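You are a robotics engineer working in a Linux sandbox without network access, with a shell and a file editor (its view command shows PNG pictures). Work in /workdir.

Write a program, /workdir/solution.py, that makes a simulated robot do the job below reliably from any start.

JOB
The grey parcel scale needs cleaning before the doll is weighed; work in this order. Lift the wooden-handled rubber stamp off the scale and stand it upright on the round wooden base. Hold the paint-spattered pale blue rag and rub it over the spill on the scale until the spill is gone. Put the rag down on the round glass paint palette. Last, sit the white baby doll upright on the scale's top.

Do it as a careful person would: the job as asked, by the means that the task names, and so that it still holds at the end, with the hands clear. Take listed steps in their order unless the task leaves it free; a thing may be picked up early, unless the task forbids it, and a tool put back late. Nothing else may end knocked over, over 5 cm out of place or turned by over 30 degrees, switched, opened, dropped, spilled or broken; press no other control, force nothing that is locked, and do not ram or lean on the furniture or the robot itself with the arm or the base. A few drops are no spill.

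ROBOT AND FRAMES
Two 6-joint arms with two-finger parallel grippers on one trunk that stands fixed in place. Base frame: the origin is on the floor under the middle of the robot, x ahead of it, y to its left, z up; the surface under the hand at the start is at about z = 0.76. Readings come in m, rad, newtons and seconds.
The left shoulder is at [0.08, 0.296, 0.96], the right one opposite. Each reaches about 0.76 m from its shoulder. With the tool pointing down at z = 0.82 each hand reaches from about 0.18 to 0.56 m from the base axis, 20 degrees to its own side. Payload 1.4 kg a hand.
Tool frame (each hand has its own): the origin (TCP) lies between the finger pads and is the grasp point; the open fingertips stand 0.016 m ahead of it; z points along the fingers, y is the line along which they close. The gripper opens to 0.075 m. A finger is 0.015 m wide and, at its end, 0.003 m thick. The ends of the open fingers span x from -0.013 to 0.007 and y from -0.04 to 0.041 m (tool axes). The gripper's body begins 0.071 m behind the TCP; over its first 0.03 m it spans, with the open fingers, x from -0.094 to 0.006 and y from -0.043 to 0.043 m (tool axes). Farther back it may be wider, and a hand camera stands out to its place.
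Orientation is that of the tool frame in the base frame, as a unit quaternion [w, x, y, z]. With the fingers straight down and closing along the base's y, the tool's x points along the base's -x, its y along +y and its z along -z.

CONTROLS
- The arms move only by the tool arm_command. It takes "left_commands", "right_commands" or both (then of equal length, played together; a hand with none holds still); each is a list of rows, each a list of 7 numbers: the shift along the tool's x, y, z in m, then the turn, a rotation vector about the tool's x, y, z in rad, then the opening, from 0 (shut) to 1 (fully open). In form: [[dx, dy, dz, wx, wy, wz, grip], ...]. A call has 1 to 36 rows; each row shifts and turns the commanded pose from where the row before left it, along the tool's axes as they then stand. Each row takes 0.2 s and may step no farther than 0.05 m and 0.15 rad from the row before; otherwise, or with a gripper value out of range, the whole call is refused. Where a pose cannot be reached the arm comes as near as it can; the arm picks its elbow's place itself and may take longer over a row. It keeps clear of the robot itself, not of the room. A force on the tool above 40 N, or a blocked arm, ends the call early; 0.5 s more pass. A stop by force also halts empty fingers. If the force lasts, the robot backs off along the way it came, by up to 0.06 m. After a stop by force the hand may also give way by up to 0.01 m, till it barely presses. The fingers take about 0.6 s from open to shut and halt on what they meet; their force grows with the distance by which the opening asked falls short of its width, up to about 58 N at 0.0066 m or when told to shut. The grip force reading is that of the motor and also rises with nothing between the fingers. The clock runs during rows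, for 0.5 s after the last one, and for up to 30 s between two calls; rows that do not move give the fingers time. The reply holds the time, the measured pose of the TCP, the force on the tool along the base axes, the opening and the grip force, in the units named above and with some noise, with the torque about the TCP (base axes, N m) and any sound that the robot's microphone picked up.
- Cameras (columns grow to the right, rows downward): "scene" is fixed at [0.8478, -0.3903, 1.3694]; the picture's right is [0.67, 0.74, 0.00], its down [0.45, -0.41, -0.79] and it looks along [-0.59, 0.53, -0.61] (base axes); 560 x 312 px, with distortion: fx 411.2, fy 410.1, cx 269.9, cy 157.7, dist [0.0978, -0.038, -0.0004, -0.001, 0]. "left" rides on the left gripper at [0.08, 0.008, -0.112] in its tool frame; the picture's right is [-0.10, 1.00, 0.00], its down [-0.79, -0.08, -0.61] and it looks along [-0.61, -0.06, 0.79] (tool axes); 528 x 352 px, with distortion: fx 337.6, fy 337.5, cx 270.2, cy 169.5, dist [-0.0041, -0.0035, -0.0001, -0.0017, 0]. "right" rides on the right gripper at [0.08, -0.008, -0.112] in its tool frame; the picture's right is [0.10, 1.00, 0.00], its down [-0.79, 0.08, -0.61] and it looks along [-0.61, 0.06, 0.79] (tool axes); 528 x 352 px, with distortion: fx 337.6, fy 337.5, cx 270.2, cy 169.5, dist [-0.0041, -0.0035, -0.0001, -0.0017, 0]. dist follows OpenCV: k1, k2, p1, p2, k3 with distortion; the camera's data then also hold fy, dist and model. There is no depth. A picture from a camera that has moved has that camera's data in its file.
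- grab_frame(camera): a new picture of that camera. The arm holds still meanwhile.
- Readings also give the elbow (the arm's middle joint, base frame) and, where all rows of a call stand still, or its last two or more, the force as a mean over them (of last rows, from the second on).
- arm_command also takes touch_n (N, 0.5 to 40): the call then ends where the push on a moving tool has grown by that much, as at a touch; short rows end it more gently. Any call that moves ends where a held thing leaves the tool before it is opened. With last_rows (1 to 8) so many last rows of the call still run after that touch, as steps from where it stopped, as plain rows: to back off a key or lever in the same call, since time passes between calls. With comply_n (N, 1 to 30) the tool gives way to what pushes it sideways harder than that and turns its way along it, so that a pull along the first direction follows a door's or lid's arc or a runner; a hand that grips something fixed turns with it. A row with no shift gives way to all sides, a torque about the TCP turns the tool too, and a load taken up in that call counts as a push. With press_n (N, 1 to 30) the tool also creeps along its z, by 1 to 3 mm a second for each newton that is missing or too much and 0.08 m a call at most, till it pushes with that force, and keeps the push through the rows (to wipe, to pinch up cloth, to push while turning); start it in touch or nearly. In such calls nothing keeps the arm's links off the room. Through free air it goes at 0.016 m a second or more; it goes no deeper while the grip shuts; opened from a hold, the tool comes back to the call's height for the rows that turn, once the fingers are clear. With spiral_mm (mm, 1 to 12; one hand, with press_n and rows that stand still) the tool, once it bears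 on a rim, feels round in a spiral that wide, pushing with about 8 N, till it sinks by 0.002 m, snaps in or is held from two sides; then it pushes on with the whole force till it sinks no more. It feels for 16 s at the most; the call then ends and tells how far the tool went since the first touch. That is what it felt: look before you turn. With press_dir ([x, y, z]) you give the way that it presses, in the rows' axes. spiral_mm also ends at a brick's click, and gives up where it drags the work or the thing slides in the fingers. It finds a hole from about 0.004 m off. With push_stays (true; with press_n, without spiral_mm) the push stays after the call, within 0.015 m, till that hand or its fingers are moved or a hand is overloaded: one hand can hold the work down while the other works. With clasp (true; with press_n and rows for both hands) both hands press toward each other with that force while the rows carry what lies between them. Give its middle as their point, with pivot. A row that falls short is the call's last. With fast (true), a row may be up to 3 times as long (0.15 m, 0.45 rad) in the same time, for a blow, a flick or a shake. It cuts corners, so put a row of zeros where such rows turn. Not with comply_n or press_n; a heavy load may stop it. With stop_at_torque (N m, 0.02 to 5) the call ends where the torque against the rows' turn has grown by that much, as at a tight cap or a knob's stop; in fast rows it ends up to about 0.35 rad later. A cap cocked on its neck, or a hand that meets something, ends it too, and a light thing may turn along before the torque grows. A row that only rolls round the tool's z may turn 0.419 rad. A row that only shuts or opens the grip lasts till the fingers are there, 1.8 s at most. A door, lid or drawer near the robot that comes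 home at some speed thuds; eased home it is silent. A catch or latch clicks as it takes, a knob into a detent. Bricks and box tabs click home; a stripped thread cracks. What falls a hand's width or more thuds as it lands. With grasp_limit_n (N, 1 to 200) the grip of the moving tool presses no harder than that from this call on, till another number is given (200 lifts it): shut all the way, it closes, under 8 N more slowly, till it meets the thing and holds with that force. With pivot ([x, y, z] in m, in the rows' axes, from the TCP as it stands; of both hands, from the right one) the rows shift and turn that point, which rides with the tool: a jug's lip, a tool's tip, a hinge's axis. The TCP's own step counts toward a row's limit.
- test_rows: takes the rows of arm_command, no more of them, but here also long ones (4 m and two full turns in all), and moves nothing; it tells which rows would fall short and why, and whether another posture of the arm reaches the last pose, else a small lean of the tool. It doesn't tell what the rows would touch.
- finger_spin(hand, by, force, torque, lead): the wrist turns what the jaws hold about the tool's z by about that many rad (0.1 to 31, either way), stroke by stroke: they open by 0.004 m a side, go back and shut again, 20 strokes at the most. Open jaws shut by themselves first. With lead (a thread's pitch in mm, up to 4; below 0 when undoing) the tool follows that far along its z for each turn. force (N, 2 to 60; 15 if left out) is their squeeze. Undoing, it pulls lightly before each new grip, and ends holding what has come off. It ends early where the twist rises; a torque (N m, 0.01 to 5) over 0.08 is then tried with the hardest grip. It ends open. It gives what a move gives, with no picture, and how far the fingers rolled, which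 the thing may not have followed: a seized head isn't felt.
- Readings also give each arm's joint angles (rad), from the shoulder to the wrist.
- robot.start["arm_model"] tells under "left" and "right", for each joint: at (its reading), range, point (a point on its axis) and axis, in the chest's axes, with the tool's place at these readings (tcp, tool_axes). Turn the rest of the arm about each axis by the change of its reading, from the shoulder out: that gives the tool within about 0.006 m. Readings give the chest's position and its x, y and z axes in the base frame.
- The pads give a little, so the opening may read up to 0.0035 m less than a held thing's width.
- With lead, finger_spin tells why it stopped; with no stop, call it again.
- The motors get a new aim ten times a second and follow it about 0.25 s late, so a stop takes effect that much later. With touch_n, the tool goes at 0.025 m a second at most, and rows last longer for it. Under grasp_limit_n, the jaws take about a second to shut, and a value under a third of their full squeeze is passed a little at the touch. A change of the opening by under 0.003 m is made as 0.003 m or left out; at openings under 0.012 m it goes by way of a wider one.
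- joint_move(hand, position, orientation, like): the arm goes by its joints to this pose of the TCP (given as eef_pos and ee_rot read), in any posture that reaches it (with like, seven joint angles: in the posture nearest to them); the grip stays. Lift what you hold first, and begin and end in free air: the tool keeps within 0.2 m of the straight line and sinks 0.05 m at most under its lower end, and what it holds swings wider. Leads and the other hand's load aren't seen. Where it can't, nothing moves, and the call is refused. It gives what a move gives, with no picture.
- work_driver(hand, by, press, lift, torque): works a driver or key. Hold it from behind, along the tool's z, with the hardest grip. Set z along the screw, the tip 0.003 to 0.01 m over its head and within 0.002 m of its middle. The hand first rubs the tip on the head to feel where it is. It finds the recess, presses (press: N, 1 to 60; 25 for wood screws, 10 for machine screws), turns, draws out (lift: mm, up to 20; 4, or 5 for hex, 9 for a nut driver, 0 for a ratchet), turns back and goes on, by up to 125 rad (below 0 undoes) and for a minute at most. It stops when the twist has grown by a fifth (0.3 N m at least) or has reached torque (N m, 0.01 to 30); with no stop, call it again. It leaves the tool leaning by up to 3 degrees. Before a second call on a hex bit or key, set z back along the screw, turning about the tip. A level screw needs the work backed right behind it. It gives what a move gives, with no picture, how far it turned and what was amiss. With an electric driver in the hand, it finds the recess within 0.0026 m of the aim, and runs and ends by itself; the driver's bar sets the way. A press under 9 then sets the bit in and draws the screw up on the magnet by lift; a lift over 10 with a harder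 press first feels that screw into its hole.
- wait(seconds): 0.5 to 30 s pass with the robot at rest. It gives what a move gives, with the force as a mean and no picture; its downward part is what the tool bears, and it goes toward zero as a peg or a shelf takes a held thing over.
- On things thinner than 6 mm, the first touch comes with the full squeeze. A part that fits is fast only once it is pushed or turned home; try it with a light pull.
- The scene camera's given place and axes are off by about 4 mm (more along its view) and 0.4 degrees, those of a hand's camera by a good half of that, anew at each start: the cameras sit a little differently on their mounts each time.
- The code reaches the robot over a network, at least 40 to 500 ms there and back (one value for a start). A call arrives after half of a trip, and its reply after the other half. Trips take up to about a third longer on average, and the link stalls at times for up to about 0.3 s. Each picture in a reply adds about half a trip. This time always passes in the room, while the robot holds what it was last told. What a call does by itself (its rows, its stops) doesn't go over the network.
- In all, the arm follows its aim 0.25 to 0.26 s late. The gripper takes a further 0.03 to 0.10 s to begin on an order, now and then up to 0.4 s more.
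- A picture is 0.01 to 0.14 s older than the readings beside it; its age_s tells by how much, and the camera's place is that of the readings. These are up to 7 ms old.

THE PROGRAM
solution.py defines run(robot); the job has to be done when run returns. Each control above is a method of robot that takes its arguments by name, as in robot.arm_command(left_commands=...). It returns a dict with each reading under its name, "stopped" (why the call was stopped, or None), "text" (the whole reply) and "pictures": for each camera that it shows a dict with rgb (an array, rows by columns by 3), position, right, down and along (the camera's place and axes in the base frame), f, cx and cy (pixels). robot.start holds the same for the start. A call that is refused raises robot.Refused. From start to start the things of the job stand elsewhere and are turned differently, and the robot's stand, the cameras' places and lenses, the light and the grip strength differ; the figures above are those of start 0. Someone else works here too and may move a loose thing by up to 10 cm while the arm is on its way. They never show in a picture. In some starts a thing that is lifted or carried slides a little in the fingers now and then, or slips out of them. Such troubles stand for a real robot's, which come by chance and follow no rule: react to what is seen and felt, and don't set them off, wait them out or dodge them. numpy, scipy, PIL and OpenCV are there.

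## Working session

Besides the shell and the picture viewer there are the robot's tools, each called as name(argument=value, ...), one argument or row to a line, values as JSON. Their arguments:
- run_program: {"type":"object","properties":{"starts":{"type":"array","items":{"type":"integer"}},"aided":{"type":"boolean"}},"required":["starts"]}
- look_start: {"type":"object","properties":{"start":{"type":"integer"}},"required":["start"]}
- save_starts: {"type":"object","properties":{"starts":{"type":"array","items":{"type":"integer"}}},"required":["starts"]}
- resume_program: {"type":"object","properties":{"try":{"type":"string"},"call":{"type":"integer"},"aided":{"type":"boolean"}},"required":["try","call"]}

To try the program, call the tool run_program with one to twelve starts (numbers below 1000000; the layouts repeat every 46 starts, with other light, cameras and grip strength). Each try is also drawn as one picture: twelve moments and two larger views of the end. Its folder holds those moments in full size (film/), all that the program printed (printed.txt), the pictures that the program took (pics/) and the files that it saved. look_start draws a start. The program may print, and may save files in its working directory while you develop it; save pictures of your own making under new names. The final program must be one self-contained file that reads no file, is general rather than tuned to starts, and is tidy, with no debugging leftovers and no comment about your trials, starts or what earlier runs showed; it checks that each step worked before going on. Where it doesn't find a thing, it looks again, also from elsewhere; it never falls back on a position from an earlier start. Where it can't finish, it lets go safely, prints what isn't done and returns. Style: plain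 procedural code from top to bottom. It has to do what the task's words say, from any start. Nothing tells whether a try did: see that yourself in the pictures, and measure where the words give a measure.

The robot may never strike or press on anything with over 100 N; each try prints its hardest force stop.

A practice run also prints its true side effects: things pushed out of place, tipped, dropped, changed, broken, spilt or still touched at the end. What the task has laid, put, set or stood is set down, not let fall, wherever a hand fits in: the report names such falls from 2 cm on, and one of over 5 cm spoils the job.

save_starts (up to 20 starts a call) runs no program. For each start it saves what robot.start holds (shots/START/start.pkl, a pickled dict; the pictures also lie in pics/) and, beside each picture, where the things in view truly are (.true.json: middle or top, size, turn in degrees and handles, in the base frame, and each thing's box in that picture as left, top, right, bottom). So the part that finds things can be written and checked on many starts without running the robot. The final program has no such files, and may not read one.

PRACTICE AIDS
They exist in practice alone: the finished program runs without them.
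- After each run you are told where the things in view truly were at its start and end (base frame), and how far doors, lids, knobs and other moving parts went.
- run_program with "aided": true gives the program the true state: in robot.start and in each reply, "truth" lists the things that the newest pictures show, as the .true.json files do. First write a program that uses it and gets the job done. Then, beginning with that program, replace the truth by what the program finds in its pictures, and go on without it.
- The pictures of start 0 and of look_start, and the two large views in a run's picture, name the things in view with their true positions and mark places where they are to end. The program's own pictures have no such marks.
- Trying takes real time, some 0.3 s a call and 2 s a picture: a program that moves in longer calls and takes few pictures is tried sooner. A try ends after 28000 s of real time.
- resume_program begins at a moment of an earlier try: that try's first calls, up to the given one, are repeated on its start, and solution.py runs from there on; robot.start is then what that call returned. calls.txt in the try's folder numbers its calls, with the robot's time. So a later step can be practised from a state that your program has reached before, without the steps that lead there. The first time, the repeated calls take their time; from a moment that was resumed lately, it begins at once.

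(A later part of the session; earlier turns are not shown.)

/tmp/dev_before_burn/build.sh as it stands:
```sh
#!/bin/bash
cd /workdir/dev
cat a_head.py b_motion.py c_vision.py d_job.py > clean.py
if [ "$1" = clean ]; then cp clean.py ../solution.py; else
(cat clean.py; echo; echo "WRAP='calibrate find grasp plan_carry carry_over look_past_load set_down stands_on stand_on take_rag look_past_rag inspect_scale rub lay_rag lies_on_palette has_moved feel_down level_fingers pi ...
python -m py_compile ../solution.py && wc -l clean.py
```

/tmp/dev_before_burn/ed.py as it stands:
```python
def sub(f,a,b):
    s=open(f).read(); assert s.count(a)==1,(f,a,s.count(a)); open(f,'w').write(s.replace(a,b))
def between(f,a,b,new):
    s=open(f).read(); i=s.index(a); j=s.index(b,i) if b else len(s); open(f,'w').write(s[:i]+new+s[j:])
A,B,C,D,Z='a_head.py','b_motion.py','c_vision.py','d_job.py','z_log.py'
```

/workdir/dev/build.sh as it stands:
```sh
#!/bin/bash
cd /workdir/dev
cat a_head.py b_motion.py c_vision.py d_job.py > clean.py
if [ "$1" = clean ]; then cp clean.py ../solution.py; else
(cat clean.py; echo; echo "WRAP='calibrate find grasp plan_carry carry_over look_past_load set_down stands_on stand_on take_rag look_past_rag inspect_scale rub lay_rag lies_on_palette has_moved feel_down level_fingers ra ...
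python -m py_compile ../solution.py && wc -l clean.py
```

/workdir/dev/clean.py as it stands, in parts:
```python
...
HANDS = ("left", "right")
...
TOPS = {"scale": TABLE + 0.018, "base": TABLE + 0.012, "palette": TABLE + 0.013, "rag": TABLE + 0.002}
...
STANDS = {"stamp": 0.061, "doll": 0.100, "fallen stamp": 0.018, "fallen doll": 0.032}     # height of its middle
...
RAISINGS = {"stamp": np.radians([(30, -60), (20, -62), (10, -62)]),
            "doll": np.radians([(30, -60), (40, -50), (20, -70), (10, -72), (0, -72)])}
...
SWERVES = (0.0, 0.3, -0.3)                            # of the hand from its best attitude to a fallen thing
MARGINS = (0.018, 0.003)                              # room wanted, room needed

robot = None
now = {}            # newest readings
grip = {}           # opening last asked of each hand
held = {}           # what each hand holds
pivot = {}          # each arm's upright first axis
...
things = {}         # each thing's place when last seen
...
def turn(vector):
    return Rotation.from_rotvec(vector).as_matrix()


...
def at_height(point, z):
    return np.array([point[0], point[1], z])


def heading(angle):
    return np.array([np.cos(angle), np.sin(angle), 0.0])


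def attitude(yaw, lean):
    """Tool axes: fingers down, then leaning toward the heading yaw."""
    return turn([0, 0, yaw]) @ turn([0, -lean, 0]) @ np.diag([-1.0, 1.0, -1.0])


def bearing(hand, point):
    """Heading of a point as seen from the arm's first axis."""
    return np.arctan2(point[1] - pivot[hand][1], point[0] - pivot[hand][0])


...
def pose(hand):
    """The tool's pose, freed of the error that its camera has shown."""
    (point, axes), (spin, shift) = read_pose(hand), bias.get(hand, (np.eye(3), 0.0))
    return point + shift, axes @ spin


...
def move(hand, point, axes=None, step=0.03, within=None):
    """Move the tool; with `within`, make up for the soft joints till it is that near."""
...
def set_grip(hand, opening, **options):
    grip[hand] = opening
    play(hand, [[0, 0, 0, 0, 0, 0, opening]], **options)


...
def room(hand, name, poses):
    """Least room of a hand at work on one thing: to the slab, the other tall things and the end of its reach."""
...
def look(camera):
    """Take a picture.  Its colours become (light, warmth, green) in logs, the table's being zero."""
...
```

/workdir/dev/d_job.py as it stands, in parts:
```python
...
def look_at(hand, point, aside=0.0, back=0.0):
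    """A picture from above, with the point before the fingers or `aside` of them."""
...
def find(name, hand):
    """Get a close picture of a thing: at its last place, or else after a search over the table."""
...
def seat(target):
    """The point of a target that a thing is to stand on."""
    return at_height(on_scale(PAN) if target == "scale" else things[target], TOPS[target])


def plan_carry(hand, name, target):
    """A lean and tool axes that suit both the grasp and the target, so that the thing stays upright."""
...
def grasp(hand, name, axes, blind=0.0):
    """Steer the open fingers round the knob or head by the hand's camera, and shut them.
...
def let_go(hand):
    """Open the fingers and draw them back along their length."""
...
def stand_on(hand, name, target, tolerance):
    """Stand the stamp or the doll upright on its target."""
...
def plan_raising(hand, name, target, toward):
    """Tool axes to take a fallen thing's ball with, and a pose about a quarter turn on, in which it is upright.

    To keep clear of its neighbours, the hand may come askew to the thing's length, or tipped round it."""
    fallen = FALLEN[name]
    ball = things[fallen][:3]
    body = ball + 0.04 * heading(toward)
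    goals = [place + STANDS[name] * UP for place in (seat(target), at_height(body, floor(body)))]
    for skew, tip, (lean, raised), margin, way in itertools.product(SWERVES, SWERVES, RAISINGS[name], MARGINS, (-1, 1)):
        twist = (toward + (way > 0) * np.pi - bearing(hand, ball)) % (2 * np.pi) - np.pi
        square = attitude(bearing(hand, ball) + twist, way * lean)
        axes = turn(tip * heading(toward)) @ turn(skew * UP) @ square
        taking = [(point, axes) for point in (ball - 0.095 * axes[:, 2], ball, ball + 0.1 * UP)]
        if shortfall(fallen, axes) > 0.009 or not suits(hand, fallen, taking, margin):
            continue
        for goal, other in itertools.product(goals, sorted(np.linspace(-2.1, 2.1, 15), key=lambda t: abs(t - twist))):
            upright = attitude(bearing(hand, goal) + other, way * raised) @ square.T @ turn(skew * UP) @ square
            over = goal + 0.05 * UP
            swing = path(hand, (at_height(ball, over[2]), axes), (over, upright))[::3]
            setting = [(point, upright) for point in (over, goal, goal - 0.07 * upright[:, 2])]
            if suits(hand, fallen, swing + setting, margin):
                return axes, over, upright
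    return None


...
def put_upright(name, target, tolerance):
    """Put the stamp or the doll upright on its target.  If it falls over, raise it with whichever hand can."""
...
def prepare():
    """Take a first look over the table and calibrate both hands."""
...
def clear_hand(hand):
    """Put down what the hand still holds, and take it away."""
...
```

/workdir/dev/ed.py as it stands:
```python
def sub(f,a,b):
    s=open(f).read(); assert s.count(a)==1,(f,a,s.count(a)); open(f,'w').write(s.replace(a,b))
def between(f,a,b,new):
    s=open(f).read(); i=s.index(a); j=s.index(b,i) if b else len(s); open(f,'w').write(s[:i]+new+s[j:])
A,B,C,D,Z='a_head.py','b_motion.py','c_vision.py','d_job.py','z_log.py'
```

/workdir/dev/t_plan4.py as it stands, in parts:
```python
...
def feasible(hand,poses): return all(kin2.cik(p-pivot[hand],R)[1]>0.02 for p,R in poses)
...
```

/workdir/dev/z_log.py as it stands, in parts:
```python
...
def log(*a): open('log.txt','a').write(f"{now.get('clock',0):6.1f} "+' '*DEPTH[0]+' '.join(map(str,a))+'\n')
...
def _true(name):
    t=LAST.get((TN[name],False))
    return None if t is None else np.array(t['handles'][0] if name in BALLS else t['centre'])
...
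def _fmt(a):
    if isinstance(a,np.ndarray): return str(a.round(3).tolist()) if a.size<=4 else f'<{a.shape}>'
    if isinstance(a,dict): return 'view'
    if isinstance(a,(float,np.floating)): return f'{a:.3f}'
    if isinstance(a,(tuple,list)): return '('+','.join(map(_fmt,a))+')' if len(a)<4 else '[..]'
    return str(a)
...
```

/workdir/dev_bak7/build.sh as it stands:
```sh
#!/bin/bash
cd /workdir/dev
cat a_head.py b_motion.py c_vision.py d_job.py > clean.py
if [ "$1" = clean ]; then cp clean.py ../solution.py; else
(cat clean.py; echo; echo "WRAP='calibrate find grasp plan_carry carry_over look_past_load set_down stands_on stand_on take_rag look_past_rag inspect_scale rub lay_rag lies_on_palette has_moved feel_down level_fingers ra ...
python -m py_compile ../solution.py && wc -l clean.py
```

```bash
cd /workdir/dev; python - <<'E'
from ed import *
sub(A,"MARGINS = (0.018, 0.003)                              # room wanted, room needed\n",
"MARGINS = (0.018, 0.003)                              # room wanted, room needed\nTIGHT_MARGINS = (0.008, 0.0)                          # the same round a fallen thing\n")
sub(D,"""    for skew, tip, (lean, raised), margin, way in itertools.product(SWERVES, SWERVES, RAISINGS[name], MARGINS, (-1, 1)):
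""","""    choices = itertools.product(TIGHT_MARGINS, SWERVES, SWERVES, RAISINGS[name], (-1, 1))
    for margin, skew, tip, (lean, raised), way in choices:
""")
E
cat > f_top.py <<'E'

WHICH='WHICHNAME'
def topple(hand,name,target,rng):
    true={'doll':'baby doll','stamp':'rubber stamp'}[name]
    for k in range(4):
        if not (find(target,hand) and find(name,hand)): return False
        lean,axes=plan_carry(hand,name,target)
        if axes is None or not grasp(hand,name,axes): let_go(hand); continue
        p=pose(hand)[0]; height=TOPS['scale']+0.027+STANDS[name]
        move(hand,[max(p[0],0.255),p[1],height],step=0.012,within=0.005)
        goal=at_height(seat(target),height); start=pose(hand)
        for _ in range(20):
            mid=start[0]+rng.uniform(0.1,0.9)*(goal-start[0]); ax=turn((0.75 if name=='doll' else 1.0)*heading(rng.uniform(0,6.28)))@attitude(bearing(hand,mid),lean)
            if feasible(hand,[(mid,ax),(mid-0.07*ax[:,2],ax)]) and ax[2,2]<-0.45 and room(hand,name,[(mid,ax)])>0.01: break
        move(hand,mid,ax); held.pop(hand,None); set_grip(hand,1.0); now.update(robot.wait(seconds=1.5)); p=pose(hand)[0]; let_go(hand)
        move(hand,at_height(p,0.975),attitude(bearing(hand,p),0.3))
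        things[name]=np.append(at_height(p,things[name][2]),0); look_at(hand,p); look('scene')
        b=LAST[true,False]; ball=_true(name); ax=np.array(b['centre'])-ball
        log('DROP',k,_fmt(p),'ball',_fmt(ball),'tilt',b.get('tilt'),'toward',round(np.arctan2(ax[1],ax[0]),2))
        if b.get('tilt')>30: return True
def job(r):
    global robot
    robot=r; now.update(r.start); rng=np.random.default_rng(int(abs(r.start['pictures']['scene']['position'][0])*1e4))
    for hand in HANDS:
        grip[hand]=1.0; pivot[hand]=at_height(robot.start["arm_model"][hand]["point"][0], now["chest position"][2])
    prepare()
    if WHICH=='doll':
        stand_on('right','stamp','base',0.025); topple('right','doll','scale',rng); log('SEATED',put_upright('doll','scale',0.035))
    else:
        topple('right','stamp','base',rng); log('SEATED',put_upright('stamp','base',0.025))
    clear_hand('right'); clear_hand('left')
    look('scene'); b=LAST[{'doll':'baby doll','stamp':'rubber stamp'}[WHICH],False]; log('FINAL',b['centre'],b.get('tilt'),seat('scale' if WHICH=='doll' else 'base').round(3))
_run=job
E
sed 's/WHICHNAME/stamp/' f_top.py > f_top_s.py; sed 's/WHICHNAME/doll/' f_top.py > f_top_d.py; ./build.sh f_top_s.py; python t_plan4.py | grep -v base
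```

```text
1249 clean.py
[True, False]
doll 354 right 0.82 left 0.7 either 0.983
stamp 398 right 0.47 left 0.51 either 0.709
```

run_program(
  starts=[1,5,9,14,19,23,30,37],
  aided=true,
)

```text
start 1: the program ran to its end; ended at 187 s after 181 calls; force stops 0; side effects: none; picture: runs/065_start1/film.png
truly, at the start (base frame, m): rubber stamp middle [0.347, 0.186, 0.817], turned -154.0 degrees; display base top [0.509, -0.013, 0.771], turned 155.0 degrees; paint rag middle [0.253, 0.408, 0.761], its own corners [[0.143, 0.501, 0.761], [0.158, 0.304, 0.761], [0.356, 0.318, 0.761], [0.341, 0.515, 0.761]], 100% lying open; glass lid palette middle [0.486, 0.399, 0.768], turned 27.0 degrees; baby doll middle [0.287, -0.097, 0.795], turned 143.0 degrees; parcel scale pan top [0.298, 0.17, 0.778], turned -90.0 degrees; doll head middle [0.286, -0.099, 0.86], turned to 0.0 degrees (shut 0.0, open 90.0); doll right arm middle [0.248, -0.091, 0.805], turned to -0.0 degrees (shut 0.0, open 60.0); doll left arm middle [0.304, -0.133, 0.805], turned to -0.0 degrees (shut 0.0, open 60.0); doll right leg middle [0.248, -0.106, 0.771], turned to 0.0 degrees (shut 0.0, open 80.0); doll left leg middle [0.289, -0.137, 0.771], turned to -0.0 degrees (shut 0.0, open 80.0); parcel scale middle [0.28, 0.17, 0.769], turned -90.0 degrees; display base middle [0.509, -0.013, 0.766], turned 155.0 degrees; moss bag middle [0.529, 0.14, 0.77]; silicone finger cap middle [0.448, 0.557, 0.767], turned 161.0 degrees; silicone finger cap middle [0.5, 0.573, 0.767], turned -137.0 degrees
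truly, at the end (base frame, m): rubber stamp middle [0.5, -0.02, 0.811], turned -102.0 degrees; display base top [0.509, -0.013, 0.771], turned 155.0 degrees; paint rag middle [0.253, 0.408, 0.761], its own corners [[0.143, 0.501, 0.761], [0.158, 0.304, 0.761], [0.356, 0.318, 0.761], [0.341, 0.515, 0.761]], 100% lying open; glass lid palette middle [0.486, 0.399, 0.768], turned 27.0 degrees; baby doll middle [0.287, -0.097, 0.795], turned 143.0 degrees; parcel scale pan top [0.298, 0.171, 0.778], turned -89.0 degrees; silicone finger cap middle [0.448, 0.557, 0.767], turned 161.0 degrees; parcel scale middle [0.28, 0.171, 0.769], turned -89.0 degrees; doll left arm middle [0.304, -0.133, 0.805], turned to -0.0 degrees (shut 0.0, open 60.0); doll head middle [0.286, -0.099, 0.86], turned to 0.0 degrees (shut 0.0, open 90.0); doll right arm middle [0.248, -0.091, 0.805], turned to -0.0 degrees (shut 0.0, open 60.0); parcel scale tare button middle [0.195, 0.115, 0.779], slid to -0.0 (shut 0.0, open 0.002); doll right leg middle [0.248, -0.106, 0.771], turned to 0.0 degrees (shut 0.0, open 80.0)
truly, parts that move: doll head turns from 0 (shut) to 90 (open) degrees: 0 at the start, 0 to 0 on the way, 0 at the end; doll right arm turns from 0 (shut) to 60 (open) degrees: -0 at the start, -0 to -0 on the way, -0 at the end; doll left arm turns from 0 (shut) to 60 (open) degrees: -0 at the start, -0 to -0 on the way, -0 at the end; doll right leg turns from 0 (shut) to 80 (open) degrees: 0 at the start, 0 to 0 on the way, 0 at the end; doll left leg turns from 0 (shut) to 80 (open) degrees: -0 at the start, -0 to -0 on the way, -0 at the end; parcel scale tare button slides from 0 (shut) to 2 (open) mm: -0 at the start, -0 to -0 on the way, -0 at the end

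start 5: the program ran to its end; ended at 208 s after 227 calls; force stops 0; side effects: stamp tipped; stamp was dropped, not set down; rubber stamp was let fall 9 cm into its place; picture: runs/065_start5/film.png
truly, at the start (base frame, m): rubber stamp middle [0.39, 0.117, 0.817], turned 79.0 degrees; display base top [0.568, -0.029, 0.771], turned -72.0 degrees; paint rag middle [0.303, 0.358, 0.761], its own corners [[0.193, 0.451, 0.761], [0.208, 0.254, 0.761], [0.406, 0.268, 0.761], [0.391, 0.465, 0.761]], 100% lying open; glass lid palette middle [0.527, 0.359, 0.768], turned -85.0 degrees; baby doll middle [0.365, -0.024, 0.795], turned -172.0 degrees; parcel scale pan top [0.348, 0.12, 0.778], turned -90.0 degrees; doll head middle [0.365, -0.026, 0.86], turned to -0.0 degrees (shut 0.0, open 90.0); doll right arm middle [0.333, -0.047, 0.805], turned to -0.0 degrees (shut 0.0, open 60.0); parcel scale tare button middle [0.244, 0.065, 0.779], slid to -0.0 (shut 0.0, open 0.002); doll left arm middle [0.402, -0.037, 0.805], turned to -0.0 degrees (shut 0.0, open 60.0); doll right leg middle [0.344, -0.059, 0.771], turned to -0.0 degrees (shut 0.0, open 80.0); parcel scale middle [0.33, 0.12, 0.769], turned -90.0 degrees; doll left leg middle [0.395, -0.051, 0.771], turned to -0.0 degrees (shut 0.0, open 80.0); display base middle [0.568, -0.029, 0.766], turned -72.0 degrees; moss bag middle [0.579, 0.09, 0.77]; silicone finger cap middle [0.498, 0.507, 0.767], turned 161.0 degrees
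truly, at the end (base frame, m): rubber stamp middle [0.514, 0.09, 0.784], turned 112.0 degrees; display base top [0.568, -0.029, 0.771], turned -72.0 degrees; paint rag middle [0.303, 0.358, 0.761], its own corners [[0.193, 0.451, 0.761], [0.208, 0.254, 0.761], [0.406, 0.268, 0.761], [0.391, 0.465, 0.761]], 100% lying open; glass lid palette middle [0.527, 0.359, 0.768], turned -85.0 degrees; baby doll middle [0.365, -0.024, 0.795], turned -172.0 degrees; parcel scale pan top [0.348, 0.12, 0.778], turned -90.0 degrees; silicone finger cap middle [0.498, 0.507, 0.767], turned 161.0 degrees; silicone finger cap middle [0.55, 0.523, 0.767], turned -137.0 degrees; parcel scale middle [0.33, 0.12, 0.769], turned -90.0 degrees; parcel scale tare button middle [0.244, 0.065, 0.779], slid to -0.0 (shut 0.0, open 0.002); silicone finger cap middle [0.58, 0.601, 0.767], turned -161.0 degrees
truly, parts that move: doll head turns from 0 (shut) to 90 (open) degrees: -0 at the start, -0 to -0 on the way, -0 at the end; doll right arm turns from 0 (shut) to 60 (open) degrees: -0 at the start, -0 to -0 on the way, -0 at the end; parcel scale tare button slides from 0 (shut) to 2 (open) mm: -0 at the start, -0 to -0 on the way, -0 at the end; doll left arm turns from 0 (shut) to 60 (open) degrees: -0 at the start, -0 to -0 on the way, -0 at the end; doll right leg turns from 0 (shut) to 80 (open) degrees: -0 at the start, -0 to -0 on the way, -0 at the end; doll left leg turns from 0 (shut) to 80 (open) degrees: -0 at the start, -0 to -0 on the way, -0 at the end

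start 9: the program ran to its end; ended at 258 s after 291 calls; force stops 0; side effects: none; picture: runs/065_start9/film.png
truly, at the start (base frame, m): rubber stamp middle [0.504, 0.086, 0.817], turned -64.0 degrees; display base top [0.644, -0.08, 0.771], turned -72.0 degrees; paint rag middle [0.403, 0.308, 0.761], its own corners [[0.293, 0.401, 0.761], [0.308, 0.204, 0.761], [0.506, 0.218, 0.761], [0.491, 0.415, 0.761]], 100% lying open; glass lid palette middle [0.653, 0.289, 0.768], turned 15.0 degrees; baby doll middle [0.304, -0.191, 0.795], turned 98.0 degrees; parcel scale pan top [0.448, 0.07, 0.778], turned -90.0 degrees; doll head middle [0.302, -0.191, 0.86], turned to -0.0 degrees (shut 0.0, open 90.0); doll right arm middle [0.281, -0.159, 0.805], turned to -0.0 degrees (shut 0.0, open 60.0); doll left arm middle [0.29, -0.228, 0.805], turned to -0.0 degrees (shut 0.0, open 60.0); doll right leg middle [0.27, -0.17, 0.771], turned to 0.0 degrees (shut 0.0, open 80.0); parcel scale tare button middle [0.344, 0.015, 0.779], slid to -0.0 (shut 0.0, open 0.002); doll left leg middle [0.277, -0.22, 0.771], turned to 0.0 degrees (shut 0.0, open 80.0); parcel scale middle [0.43, 0.07, 0.769], turned -90.0 degrees; display base middle [0.644, -0.08, 0.766], turned -72.0 degrees; silicone finger cap middle [0.598, 0.457, 0.767], turned 161.0 degrees; moss bag middle [0.679, 0.04, 0.77]
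truly, at the end (base frame, m): rubber stamp middle [0.642, -0.079, 0.811], turned -82.0 degrees; display base top [0.644, -0.08, 0.771], turned -72.0 degrees; paint rag middle [0.403, 0.308, 0.761], its own corners [[0.293, 0.401, 0.761], [0.308, 0.204, 0.761], [0.506, 0.218, 0.761], [0.491, 0.415, 0.761]], 100% lying open; glass lid palette middle [0.653, 0.289, 0.768], turned 15.0 degrees; baby doll middle [0.304, -0.191, 0.795], turned 98.0 degrees; parcel scale pan top [0.441, 0.07, 0.778], turned -93.0 degrees; doll left arm middle [0.29, -0.228, 0.805], turned to -0.0 degrees (shut 0.0, open 60.0); doll head middle [0.302, -0.191, 0.86], turned to -0.0 degrees (shut 0.0, open 90.0); doll left leg middle [0.277, -0.22, 0.771], turned to 0.0 degrees (shut 0.0, open 80.0); doll right arm middle [0.281, -0.159, 0.805], turned to -0.0 degrees (shut 0.0, open 60.0); doll right leg middle [0.27, -0.17, 0.771], turned to 0.0 degrees (shut 0.0, open 80.0); silicone finger cap middle [0.598, 0.457, 0.767], turned 161.0 degrees
truly, parts that move: doll head turns from 0 (shut) to 90 (open) degrees: -0 at the start, -0 to -0 on the way, -0 at the end; doll right arm turns from 0 (shut) to 60 (open) degrees: -0 at the start, -0 to -0 on the way, -0 at the end; doll left arm turns from 0 (shut) to 60 (open) degrees: -0 at the start, -0 to -0 on the way, -0 at the end; doll right leg turns from 0 (shut) to 80 (open) degrees: 0 at the start, 0 to 0 on the way, 0 at the end; parcel scale tare button slides from 0 (shut) to 2 (open) mm: -0 at the start, -0 to -0 on the way, -0 at the end; doll left leg turns from 0 (shut) to 80 (open) degrees: 0 at the start, 0 to 0 on the way, 0 at the end

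start 14: the program ran to its end; ended at 305 s after 288 calls; force stops 0; side effects: none; picture: runs/065_start14/film.png
truly, at the start (base frame, m): rubber stamp middle [0.335, 0.109, 0.817], turned -86.0 degrees; display base top [0.545, -0.071, 0.771], turned -89.0 degrees; paint rag middle [0.253, 0.358, 0.761], its own corners [[0.143, 0.451, 0.761], [0.158, 0.254, 0.761], [0.356, 0.268, 0.761], [0.341, 0.465, 0.761]], 100% lying open; glass lid palette middle [0.467, 0.365, 0.768], turned 172.0 degrees; baby doll middle [0.211, -0.113, 0.795], turned -75.0 degrees; parcel scale pan top [0.298, 0.12, 0.778], turned -90.0 degrees; doll head middle [0.213, -0.113, 0.86], turned to -0.0 degrees (shut 0.0, open 90.0); doll left arm middle [0.22, -0.075, 0.805], turned to -0.0 degrees (shut 0.0, open 60.0); doll left leg middle [0.235, -0.081, 0.771], turned to -0.0 degrees (shut 0.0, open 80.0); doll right arm middle [0.237, -0.142, 0.805], turned to -0.0 degrees (shut 0.0, open 60.0); parcel scale middle [0.28, 0.12, 0.769], turned -90.0 degrees; doll right leg middle [0.248, -0.13, 0.771], turned to -0.0 degrees (shut 0.0, open 80.0); silicone finger cap middle [0.448, 0.507, 0.767], turned 161.0 degrees; silicone finger cap middle [0.5, 0.523, 0.767], turned -137.0 degrees; moss bag middle [0.529, 0.09, 0.77]; display base middle [0.545, -0.071, 0.766], turned -89.0 degrees
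truly, at the end (base frame, m): rubber stamp middle [0.538, -0.073, 0.811], turned 30.0 degrees; paint rag middle [0.253, 0.358, 0.761], its own corners [[0.143, 0.451, 0.761], [0.158, 0.254, 0.761], [0.356, 0.268, 0.761], [0.341, 0.465, 0.761]], 100% lying open; glass lid palette middle [0.467, 0.365, 0.768], turned 172.0 degrees; baby doll middle [0.211, -0.113, 0.795], turned -75.0 degrees; parcel scale pan top [0.298, 0.12, 0.778], turned -90.0 degrees; silicone finger cap middle [0.448, 0.507, 0.767], turned 161.0 degrees; doll right arm middle [0.237, -0.142, 0.805], turned to -0.0 degrees (shut 0.0, open 60.0); doll head middle [0.213, -0.113, 0.86], turned to -0.0 degrees (shut 0.0, open 90.0); silicone finger cap middle [0.5, 0.523, 0.767], turned -137.0 degrees; parcel scale middle [0.28, 0.12, 0.769], turned -90.0 degrees; doll right leg middle [0.248, -0.13, 0.771], turned to -0.0 degrees (shut 0.0, open 80.0); silicone finger cap middle [0.53, 0.601, 0.767], turned -161.0 degrees; doll left arm middle [0.22, -0.075, 0.805], turned to -0.0 degrees (shut 0.0, open 60.0); parcel scale tare button middle [0.194, 0.065, 0.779], slid to -0.0 (shut 0.0, open 0.002); doll left leg middle [0.235, -0.081, 0.771], turned to -0.0 degrees (shut 0.0, open 80.0); glue gun trigger middle [0.563, 0.649, 0.777], turned to -0.0 degrees (shut 0.0, open 17.0)
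truly, parts that move: doll head turns from 0 (shut) to 90 (open) degrees: -0 at the start, -0 to -0 on the way, -0 at the end; doll left arm turns from 0 (shut) to 60 (open) degrees: -0 at the start, -0 to -0 on the way, -0 at the end; doll left leg turns from 0 (shut) to 80 (open) degrees: -0 at the start, -0 to -0 on the way, -0 at the end; doll right arm turns from 0 (shut) to 60 (open) degrees: -0 at the start, -0 to -0 on the way, -0 at the end; doll right leg turns from 0 (shut) to 80 (open) degrees: -0 at the start, -0 to -0 on the way, -0 at the end; glue gun trigger turns from 0 (shut) to 17 (open) degrees: -0 at the start, -0 to -0 on the way, -0 at the end; parcel scale tare button slides from 0 (shut) to 2 (open) mm: -0 at the start, -0 to -0 on the way, -0 at the end

start 19: the program ran to its end; ended at 147 s after 146 calls; force stops 0; side effects: none; picture: runs/065_start19/film.png
truly, at the start (base frame, m): rubber stamp middle [0.386, 0.059, 0.817], turned -10.0 degrees; display base top [0.488, -0.14, 0.771], turned 160.0 degrees; paint rag middle [0.303, 0.308, 0.761], its own corners [[0.193, 0.401, 0.761], [0.208, 0.204, 0.761], [0.406, 0.218, 0.761], [0.391, 0.415, 0.761]], 100% lying open; glass lid palette middle [0.52, 0.332, 0.768], turned 4.0 degrees; baby doll middle [0.253, -0.14, 0.795], turned 144.0 degrees; parcel scale pan top [0.348, 0.07, 0.778], turned -90.0 degrees; doll head middle [0.252, -0.142, 0.86], turned to 0.0 degrees (shut 0.0, open 90.0); doll right arm middle [0.214, -0.134, 0.805], turned to -0.0 degrees (shut 0.0, open 60.0); parcel scale tare button middle [0.244, 0.015, 0.779], slid to -0.0 (shut 0.0, open 0.002); doll left arm middle [0.27, -0.175, 0.805], turned to -0.0 degrees (shut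 0.0, open 60.0); parcel scale middle [0.33, 0.07, 0.769], turned -90.0 degrees; doll right leg middle [0.214, -0.15, 0.771], turned to 0.0 degrees (shut 0.0, open 80.0); doll left leg middle [0.255, -0.18, 0.771], turned to -0.0 degrees (shut 0.0, open 80.0); display base middle [0.488, -0.14, 0.766], turned 160.0 degrees; silicone finger cap middle [0.498, 0.457, 0.767], turned 161.0 degrees; moss bag middle [0.579, 0.04, 0.77]
truly, at the end (base frame, m): rubber stamp middle [0.493, -0.134, 0.811], turned -87.0 degrees; display base top [0.488, -0.14, 0.771], turned 160.0 degrees; paint rag middle [0.303, 0.308, 0.761], its own corners [[0.193, 0.401, 0.761], [0.208, 0.204, 0.761], [0.406, 0.218, 0.761], [0.391, 0.415, 0.761]], 100% lying open; glass lid palette middle [0.52, 0.332, 0.768], turned 4.0 degrees; baby doll middle [0.253, -0.14, 0.795], turned 144.0 degrees; parcel scale pan top [0.348, 0.07, 0.778], turned -90.0 degrees; doll left arm middle [0.27, -0.175, 0.805], turned to -0.0 degrees (shut 0.0, open 60.0); doll head middle [0.252, -0.142, 0.86], turned to 0.0 degrees (shut 0.0, open 90.0); silicone finger cap middle [0.498, 0.457, 0.767], turned 161.0 degrees; doll left leg middle [0.255, -0.18, 0.771], turned to -0.0 degrees (shut 0.0, open 80.0); doll right leg middle [0.214, -0.15, 0.771], turned to 0.0 degrees (shut 0.0, open 80.0); silicone finger cap middle [0.55, 0.473, 0.767], turned -137.0 degrees; silicone finger cap middle [0.58, 0.551, 0.767], turned -161.0 degrees; parcel scale middle [0.33, 0.07, 0.769], turned -90.0 degrees
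truly, parts that move: doll head turns from 0 (shut) to 90 (open) degrees: 0 at the start, 0 to 0 on the way, 0 at the end; doll right arm turns from 0 (shut) to 60 (open) degrees: -0 at the start, -0 to -0 on the way, -0 at the end; parcel scale tare button slides from 0 (shut) to 2 (open) mm: -0 at the start, -0 to -0 on the way, -0 at the end; doll left arm turns from 0 (shut) to 60 (open) degrees: -0 at the start, -0 to -0 on the way, -0 at the end; doll right leg turns from 0 (shut) to 80 (open) degrees: 0 at the start, 0 to 0 on the way, 0 at the end; doll left leg turns from 0 (shut) to 80 (open) degrees: -0 at the start, -0 to -0 on the way, -0 at the end

start 23: the program ran to its end; ended at 279 s after 268 calls; force stops 0; side effects: stamp tipped; stamp was dropped, not set down; rubber stamp was let fall 8 cm into its place; picture: runs/065_start23/film.png
truly, at the start (base frame, m): rubber stamp middle [0.339, 0.116, 0.817], turned 95.0 degrees; display base top [0.525, -0.06, 0.771], turned 172.0 degrees; paint rag middle [0.253, 0.358, 0.761], its own corners [[0.143, 0.451, 0.761], [0.158, 0.254, 0.761], [0.356, 0.268, 0.761], [0.341, 0.465, 0.761]], 100% lying open; glass lid palette middle [0.493, 0.329, 0.768], turned 162.0 degrees; baby doll middle [0.33, -0.121, 0.795], turned -138.0 degrees; parcel scale pan top [0.298, 0.12, 0.778], turned -90.0 degrees; doll head middle [0.331, -0.123, 0.86], turned to 0.0 degrees (shut 0.0, open 90.0); doll left arm middle [0.368, -0.111, 0.805], turned to -0.0 degrees (shut 0.0, open 60.0); doll right arm middle [0.317, -0.158, 0.805], turned to -0.0 degrees (shut 0.0, open 60.0); parcel scale tare button middle [0.194, 0.065, 0.779], slid to -0.0 (shut 0.0, open 0.002); doll left leg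 middle [0.37, -0.127, 0.771], turned to -0.0 degrees (shut 0.0, open 80.0); parcel scale middle [0.28, 0.12, 0.769], turned -90.0 degrees; doll right leg middle [0.332, -0.161, 0.771], turned to -0.0 degrees (shut 0.0, open 80.0); display base middle [0.525, -0.06, 0.766], turned 172.0 degrees; moss bag middle [0.529, 0.09, 0.77]; silicone finger cap middle [0.448, 0.507, 0.767], turned 161.0 degrees
truly, at the end (base frame, m): rubber stamp middle [0.457, 0.063, 0.776], turned 98.0 degrees; display base top [0.525, -0.06, 0.771], turned 172.0 degrees; paint rag middle [0.253, 0.358, 0.761], its own corners [[0.143, 0.451, 0.761], [0.158, 0.254, 0.761], [0.356, 0.268, 0.761], [0.341, 0.465, 0.761]], 100% lying open; glass lid palette middle [0.493, 0.329, 0.768], turned 162.0 degrees; baby doll middle [0.33, -0.121, 0.795], turned -138.0 degrees; parcel scale pan top [0.298, 0.12, 0.778], turned -90.0 degrees; silicone finger cap middle [0.448, 0.507, 0.767], turned 161.0 degrees; silicone finger cap middle [0.5, 0.523, 0.767], turned -137.0 degrees; doll right arm middle [0.317, -0.158, 0.805], turned to -0.0 degrees (shut 0.0, open 60.0); doll head middle [0.331, -0.123, 0.86], turned to 0.0 degrees (shut 0.0, open 90.0); parcel scale middle [0.28, 0.12, 0.769], turned -90.0 degrees; doll right leg middle [0.332, -0.161, 0.771], turned to -0.0 degrees (shut 0.0, open 80.0); silicone finger cap middle [0.53, 0.601, 0.767], turned -161.0 degrees; doll left arm middle [0.368, -0.111, 0.805], turned to -0.0 degrees (shut 0.0, open 60.0); parcel scale tare button middle [0.194, 0.065, 0.779], slid to -0.0 (shut 0.0, open 0.002); doll left leg middle [0.37, -0.127, 0.771], turned to -0.0 degrees (shut 0.0, open 80.0)
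truly, parts that move: doll head turns from 0 (shut) to 90 (open) degrees: 0 at the start, 0 to 0 on the way, 0 at the end; doll left arm turns from 0 (shut) to 60 (open) degrees: -0 at the start, -0 to -0 on the way, -0 at the end; doll right arm turns from 0 (shut) to 60 (open) degrees: -0 at the start, -0 to -0 on the way, -0 at the end; parcel scale tare button slides from 0 (shut) to 2 (open) mm: -0 at the start, -0 to -0 on the way, -0 at the end; doll left leg turns from 0 (shut) to 80 (open) degrees: -0 at the start, -0 to -0 on the way, -0 at the end; doll right leg turns from 0 (shut) to 80 (open) degrees: -0 at the start, -0 to -0 on the way, -0 at the end

start 30: the program ran to its end; ended at 258 s after 234 calls; force stops 0; side effects: none; picture: runs/065_start30/film.png
truly, at the start (base frame, m): rubber stamp middle [0.341, 0.102, 0.817], turned 69.0 degrees; display base top [0.423, -0.159, 0.771], turned -36.0 degrees; paint rag middle [0.253, 0.358, 0.761], its own corners [[0.143, 0.451, 0.761], [0.158, 0.254, 0.761], [0.356, 0.268, 0.761], [0.341, 0.465, 0.761]], 100% lying open; glass lid palette middle [0.461, 0.359, 0.768], turned 92.0 degrees; baby doll middle [0.214, -0.162, 0.795], turned -138.0 degrees; parcel scale pan top [0.298, 0.12, 0.778], turned -90.0 degrees; doll head middle [0.215, -0.164, 0.86], turned to -0.0 degrees (shut 0.0, open 90.0); doll left arm middle [0.252, -0.152, 0.805], turned to -0.0 degrees (shut 0.0, open 60.0); parcel scale middle [0.28, 0.12, 0.769], turned -90.0 degrees; doll left leg middle [0.254, -0.168, 0.771], turned to -0.0 degrees (shut 0.0, open 80.0); doll right arm middle [0.201, -0.199, 0.805], turned to -0.0 degrees (shut 0.0, open 60.0); doll right leg middle [0.216, -0.202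, 0.771], turned to -0.0 degrees (shut 0.0, open 80.0); display base middle [0.423, -0.159, 0.766], turned -36.0 degrees; moss bag middle [0.529, 0.09, 0.77]; silicone finger cap middle [0.448, 0.507, 0.767], turned 161.0 degrees; silicone finger cap middle [0.5, 0.523, 0.767], turned -137.0 degrees
truly, at the end (base frame, m): rubber stamp middle [0.419, -0.165, 0.811], turned 49.0 degrees; display base top [0.423, -0.159, 0.771], turned -36.0 degrees; paint rag middle [0.253, 0.358, 0.761], its own corners [[0.143, 0.451, 0.761], [0.158, 0.254, 0.761], [0.356, 0.268, 0.761], [0.341, 0.465, 0.761]], 100% lying open; glass lid palette middle [0.461, 0.359, 0.768], turned 92.0 degrees; baby doll middle [0.214, -0.162, 0.795], turned -138.0 degrees; parcel scale pan top [0.298, 0.12, 0.778], turned -90.0 degrees; silicone finger cap middle [0.448, 0.507, 0.767], turned 161.0 degrees; doll right arm middle [0.201, -0.199, 0.805], turned to -0.0 degrees (shut 0.0, open 60.0); doll head middle [0.215, -0.164, 0.86], turned to -0.0 degrees (shut 0.0, open 90.0); doll right leg middle [0.216, -0.202, 0.771], turned to -0.0 degrees (shut 0.0, open 80.0); doll left arm middle [0.252, -0.152, 0.805], turned to -0.0 degrees (shut 0.0, open 60.0); silicone finger cap middle [0.5, 0.523, 0.767], turned -137.0 degrees; doll left leg middle [0.254, -0.168, 0.771], turned to -0.0 degrees (shut 0.0, open 80.0); parcel scale middle [0.28, 0.12, 0.769], turned -90.0 degrees; silicone finger cap middle [0.53, 0.601, 0.767], turned -161.0 degrees; display base middle [0.423, -0.159, 0.766], turned -36.0 degrees
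truly, parts that move: doll head turns from 0 (shut) to 90 (open) degrees: -0 at the start, -0 to -0 on the way, -0 at the end; doll left arm turns from 0 (shut) to 60 (open) degrees: -0 at the start, -0 to -0 on the way, -0 at the end; doll left leg turns from 0 (shut) to 80 (open) degrees: -0 at the start, -0 to -0 on the way, -0 at the end; doll right arm turns from 0 (shut) to 60 (open) degrees: -0 at the start, -0 to -0 on the way, -0 at the end; doll right leg turns from 0 (shut) to 80 (open) degrees: -0 at the start, -0 to -0 on the way, -0 at the end; parcel scale tare button slides from 0 (shut) to 2 (open) mm: -0 at the start, -0 to -0 on the way, -0 at the end

start 37: the program ran to its end; ended at 208 s after 203 calls; force stops 0; side effects: doll tipped; picture: runs/065_start37/film.png
truly, at the start (base frame, m): rubber stamp middle [0.345, 0.132, 0.817], turned -136.0 degrees; display base top [0.574, -0.095, 0.771], turned -73.0 degrees; paint rag middle [0.253, 0.358, 0.761], its own corners [[0.143, 0.451, 0.761], [0.158, 0.254, 0.761], [0.356, 0.268, 0.761], [0.341, 0.465, 0.761]], 100% lying open; glass lid palette middle [0.504, 0.3, 0.768], turned 170.0 degrees; baby doll middle [0.392, -0.143, 0.795], turned 113.0 degrees; parcel scale pan top [0.298, 0.12, 0.778], turned -90.0 degrees; doll head middle [0.39, -0.144, 0.86], turned to 0.0 degrees (shut 0.0, open 90.0); doll right arm middle [0.362, -0.118, 0.805], turned to -0.0 degrees (shut 0.0, open 60.0); parcel scale middle [0.28, 0.12, 0.769], turned -90.0 degrees; doll right leg middle [0.353, -0.131, 0.771], turned to -0.0 degrees (shut 0.0, open 80.0); doll left arm middle [0.388, -0.182, 0.805], turned to -0.0 degrees (shut 0.0, open 60.0); doll left leg middle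 [0.373, -0.178, 0.771], turned to -0.0 degrees (shut 0.0, open 80.0); moss bag middle [0.529, 0.09, 0.77]; glue trimming middle [0.602, 0.188, 0.761], its own corners [[0.588, 0.201, 0.761], [0.603, 0.182, 0.761], [0.614, 0.18, 0.761], [0.615, 0.187, 0.761]], 100% lying open; silicone finger cap middle [0.448, 0.508, 0.767], turned 161.0 degrees; display base middle [0.574, -0.095, 0.766], turned -73.0 degrees
truly, at the end (base frame, m): rubber stamp middle [0.594, -0.1, 0.811], turned -129.0 degrees; display base top [0.574, -0.095, 0.771], turned -73.0 degrees; paint rag middle [0.253, 0.358, 0.761], its own corners [[0.143, 0.451, 0.761], [0.158, 0.254, 0.761], [0.356, 0.268, 0.761], [0.341, 0.465, 0.761]], 100% lying open; glass lid palette middle [0.504, 0.3, 0.768], turned 170.0 degrees; baby doll middle [0.362, -0.21, 0.786], turned 128.0 degrees; parcel scale pan top [0.298, 0.12, 0.778], turned -90.0 degrees; doll right leg middle [0.341, -0.229, 0.823], turned to 0.0 degrees (shut 0.0, open 80.0); doll left leg middle [0.362, -0.257, 0.787], turned to 0.0 degrees (shut 0.0, open 80.0); doll right arm middle [0.362, -0.198, 0.824], turned to -0.0 degrees (shut 0.0, open 60.0); silicone finger cap middle [0.448, 0.508, 0.767], turned 161.0 degrees; doll left arm middle [0.391, -0.236, 0.775], turned to -0.0 degrees (shut 0.0, open 60.0); silicone finger cap middle [0.5, 0.523, 0.767], turned -137.0 degrees; doll head middle [0.418, -0.179, 0.795], turned to 2.3 degrees (shut 0.0, open 90.0); parcel scale middle [0.28, 0.12, 0.769], turned -90.0 degrees; silicone finger cap middle [0.53, 0.601, 0.767], turned -161.0 degrees; parcel scale tare button middle [0.194, 0.065, 0.779], slid to -0.0 (shut 0.0, open 0.002)
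truly, parts that move: doll head turns from 0 (shut) to 90 (open) degrees: 0 at the start, 0 to 2.7 on the way, 2.3 at the end; doll right arm turns from 0 (shut) to 60 (open) degrees: -0 at the start, -0 to -0 on the way, -0 at the end; doll right leg turns from 0 (shut) to 80 (open) degrees: -0 at the start, -0 to -0 on the way, 0 at the end; doll left arm turns from 0 (shut) to 60 (open) degrees: -0 at the start, -0 to -0 on the way, -0 at the end; doll left leg turns from 0 (shut) to 80 (open) degrees: -0 at the start, -0 to -0 on the way, 0 at the end; parcel scale tare button slides from 0 (shut) to 2 (open) mm: -0 at the start, -0 to -0 on the way, -0 at the end
```

```bash
cd /workdir/runs; for s in 1 5 9 14 19 23 30 37; do echo "== $s"; grep -E "DROP|STOP|plan_raising|raise_fallen|SEATED|FINAL|MOVED|SOUND|body_heading [0-9-]" 065_start$s/log.txt | grep -v "> " | cut -c1-190; grep -E "MOVED" 065_start$s/log.txt | grep -v stamp | cut -c1-150 | head -5; done
```

```text
== 1
  60.0 DROP 0 [0.457, 0.052, 0.882] ball [0.365, 0.044, 0.776] tilt 108 toward -0.05
 105.5  < body_heading 0.000 tcp [0.283, -0.125, 0.974] op 0.0751 0.1 Fz 1.4
 105.5  < plan_raising (<(3, 3)>,[0.511, -0.028, 0.883],<(3, 3)>) tcp [0.283, -0.125, 0.974] op 0.0751 0.1 Fz 1.4
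 123.5  STOP right fallen stamp None ['stopped in row 7 (right hand): the held thing left the tool; the commanded pose is now the measured one'] [0.373, 0.044, 0.835] 0.0
 123.5 < raise_fallen False tcp [0.373, 0.044, 0.835] op 0.0 15.9 Fz 0.4
 138.2  < body_heading 6.021 tcp [0.228, 0.099, 0.974] op 0.0751 0.0 Fz -0.9
 138.2  < plan_raising (<(3, 3)>,[0.511, -0.028, 0.883],<(3, 3)>) tcp [0.228, 0.099, 0.974] op 0.0751 0.0 Fz -0.9
 171.5 < raise_fallen True tcp [0.513, 0.035, 0.909] op 0.0745 0.0 Fz 0.2
 183.0 SEATED True
 186.9 FINAL [0.5, -0.02, 0.811] 0 [ 0.511 -0.028  0.772]
== 5
  66.1 DROP 0 [0.454, 0.074, 0.887] ball [0.533, 0.098, 0.79] tilt 74 toward -2.74
 165.5  < body_heading 3.665 tcp [0.353, -0.101, 0.977] op 0.075 0.1 Fz 0.2
 165.5  < plan_raising None tcp [0.353, -0.101, 0.977] op 0.075 0.1 Fz 0.2
 165.5 < raise_fallen False tcp [0.353, -0.101, 0.977] op 0.075 0.1 Fz 0.2
 178.6  < body_heading 3.403 tcp [0.328, 0.139, 0.973] op 0.075 0.0 Fz -0.2
 178.6  < plan_raising None tcp [0.328, 0.139, 0.973] op 0.075 0.0 Fz -0.2
 178.6 < raise_fallen False tcp [0.328, 0.139, 0.973] op 0.075 0.0 Fz -0.2
 192.2  < body_heading 3.665 tcp [0.35, -0.103, 0.976] op 0.075 0.0 Fz -1.9
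 192.2  < plan_raising None tcp [0.35, -0.103, 0.976] op 0.075 0.0 Fz -1.9
 192.2 < raise_fallen False tcp [0.35, -0.103, 0.976] op 0.075 0.0 Fz -1.9
 204.9  < body_heading 3.403 tcp [0.327, 0.139, 0.974] op 0.075 0.1 Fz 2.4
 204.9  < plan_raising None tcp [0.327, 0.139, 0.974] op 0.075 0.1 Fz 2.4
 204.9 < raise_fallen False tcp [0.327, 0.139, 0.974] op 0.075 0.1 Fz 2.4
 204.9 SEATED False
 208.1 FINAL [0.514, 0.09, 0.784] 74 [ 0.554 -0.033  0.772]
  57.9 MOVED moss bag [0.579 0.09  0.77 ] -> [0.587 0.092 0.77 ] None None
== 9
  62.5 DROP 0 [0.548, 0.049, 0.887] ball [0.622, 0.005, 0.785] tilt 79 toward -3.09
 173.2  < body_heading 1.571 tcp [0.356, -0.206, 0.975] op 0.0748 0.1 Fz 0.4
 173.2  < plan_raising (<(3, 3)>,[0.65, -0.087, 0.883],<(3, 3)>) tcp [0.356, -0.206, 0.975] op 0.0748 0.1 Fz 0.4
 211.4 < raise_fallen True tcp [0.596, -0.086, 0.966] op 0.075 0.1 Fz 1.4
 253.9 SEATED True
 257.6 FINAL [0.642, -0.079, 0.811] 0 [ 0.65  -0.087  0.772]
 110.6   MOVED moss bag [0.682 0.041 0.77 ] -> [0.686 0.043 0.77 ] None None
 128.6  MOVED parcel scale [0.43  0.07  0.769] -> [0.423 0.071 0.769] -93.0 0
== 14
  80.7 DROP 0 [0.403, 0.039, 0.878] ball [0.298, 0.053, 0.794] tilt 89 toward 0.28
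 141.9 < raise_fallen False tcp [0.292, -0.426, 0.975] op 0.0749 0.0 Fz 0.4
 154.0  < body_heading 0.349 tcp [0.172, 0.118, 0.976] op 0.0749 0.0 Fz 0.1
 154.0  < plan_raising (<(3, 3)>,[0.335, 0.057, 0.889],<(3, 3)>) tcp [0.172, 0.118, 0.976] op 0.0749 0.0 Fz 0.1
 163.8 < raise_fallen False tcp [0.254, 0.028, 0.912] op 0.0749 0.1 Fz -1.9
 180.8  < body_heading 0.262 tcp [0.245, -0.065, 0.974] op 0.0749 0.1 Fz -0.8
 180.8  < plan_raising (<(3, 3)>,[0.345, 0.131, 0.889],<(3, 3)>) tcp [0.245, -0.065, 0.974] op 0.0749 0.1 Fz -0.8
 205.9 < raise_fallen False tcp [0.25, 0.109, 0.868] op 0.0749 0.1 Fz -3.0
 221.1  < body_heading 0.436 tcp [0.179, 0.168, 0.975] op 0.0749 0.0 Fz 1.8
 221.1  < plan_raising (<(3, 3)>,[0.54, -0.088, 0.883],<(3, 3)>) tcp [0.179, 0.168, 0.975] op 0.0749 0.0 Fz 1.8
 253.2 < raise_fallen True tcp [0.527, -0.026, 0.966] op 0.0749 0.0 Fz -1.3
 301.2 SEATED True
 304.9 FINAL [0.538, -0.073, 0.811] 0 [ 0.539 -0.088  0.772]
== 19
  61.0 DROP 0 [0.471, -0.114, 0.875] ball [0.391, -0.011, 0.794] tilt 87 toward -0.59
 108.1  < body_heading 5.672 tcp [0.291, -0.154, 0.973] op 0.0748 0.1 Fz -2.4
 108.1  < plan_raising (<(3, 3)>,[0.48, -0.138, 0.883],<(3, 3)>) tcp [0.291, -0.154, 0.973] op 0.0748 0.1 Fz -2.4
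 142.4 < raise_fallen True tcp [0.475, -0.199, 0.982] op 0.0748 0.1 Fz -0.7
 143.6 SEATED True
 146.9 FINAL [0.493, -0.134, 0.811] 0 [ 0.479 -0.135  0.772]
== 23
  64.3 DROP 0 [0.378, 0.088, 0.879] ball [0.476, 0.065, 0.788] tilt 77 toward -2.9
 207.1   STOP right None None ['stopped in row 1 (right hand): the held thing left the tool; the commanded pose is now the measured one'] [0.455, 0.074, 0.796] 0.0
 236.8  < body_heading 3.403 tcp [0.332, -0.109, 0.973] op 0.075 0.0 Fz 0.8
 236.8  < plan_raising None tcp [0.332, -0.109, 0.973] op 0.075 0.0 Fz 0.8
 236.8 < raise_fallen False tcp [0.332, -0.109, 0.973] op 0.075 0.0 Fz 0.8
 248.9  < body_heading 3.316 tcp [0.297, 0.125, 0.974] op 0.075 0.1 Fz -0.8
 248.9  < plan_raising None tcp [0.297, 0.125, 0.974] op 0.075 0.1 Fz -0.8
 248.9 < raise_fallen False tcp [0.297, 0.125, 0.974] op 0.075 0.1 Fz -0.8
 262.1  < body_heading 3.316 tcp [0.331, -0.109, 0.972] op 0.075 0.1 Fz 0.2
 262.1  < plan_raising None tcp [0.331, -0.109, 0.972] op 0.075 0.1 Fz 0.2
 262.1 < raise_fallen False tcp [0.331, -0.109, 0.972] op 0.075 0.1 Fz 0.2
 274.6  < body_heading 3.229 tcp [0.295, 0.125, 0.973] op 0.075 0.0 Fz 1.1
 274.6  < plan_raising None tcp [0.295, 0.125, 0.973] op 0.075 0.0 Fz 1.1
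 274.6 < raise_fallen False tcp [0.295, 0.125, 0.973] op 0.075 0.0 Fz 1.1
 274.6 SEATED False
 278.3 FINAL [0.457, 0.063, 0.776] 89 [ 0.518 -0.053  0.772]
  56.4 MOVED moss bag [0.529 0.09  0.77 ] -> [0.533 0.091 0.77 ] None None
 201.6   MOVED moss bag [0.533 0.091 0.77 ] -> [0.543 0.094 0.77 ] None None
== 30
  66.9 DROP 0 [0.346, 0.052, 0.877] ball [0.452, -0.027, 0.776] tilt 89 toward 2.36
 163.0  < body_heading 2.356 tcp [0.318, -0.165, 0.973] op 0.075 0.1 Fz 0.2
 163.0  < plan_raising (<(3, 3)>,[0.41, -0.161, 0.883],<(3, 3)>) tcp [0.318, -0.165, 0.973] op 0.075 0.1 Fz 0.2
 206.1 < raise_fallen True tcp [0.358, -0.123, 0.981] op 0.0747 0.0 Fz -2.4
 254.5 SEATED True
 257.8 FINAL [0.419, -0.165, 0.811] 0 [ 0.41  -0.162  0.772]
== 37
  74.6 DROP 0 [0.382, 0.108, 0.86] ball [0.363, 0.093, 0.839] tilt 0 toward 0.0
 113.4 DROP 1 [0.558, -0.083, 0.876] ball [0.509, -0.011, 0.776] tilt 89 toward 0.59
 163.3  < body_heading 0.524 tcp [0.351, -0.163, 0.974] op 0.0747 0.0 Fz 1.5
 163.3  < plan_raising (<(3, 3)>,[0.579, -0.107, 0.883],<(3, 3)>) tcp [0.351, -0.163, 0.974] op 0.0747 0.0 Fz 1.5
 201.6 < raise_fallen True tcp [0.536, -0.069, 0.943] op 0.075 0.0 Fz -1.8
 204.1 SEATED True
 207.9 FINAL [0.594, -0.1, 0.811] 0 [ 0.579 -0.107  0.772]
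  95.8 MOVED baby doll [ 0.392 -0.143  0.795] -> [ 0.4   -0.176  0.786] 110.0 84
 107.5 MOVED baby doll [ 0.4   -0.176  0.786] -> [ 0.364 -0.212  0.787] 128.0 84
```

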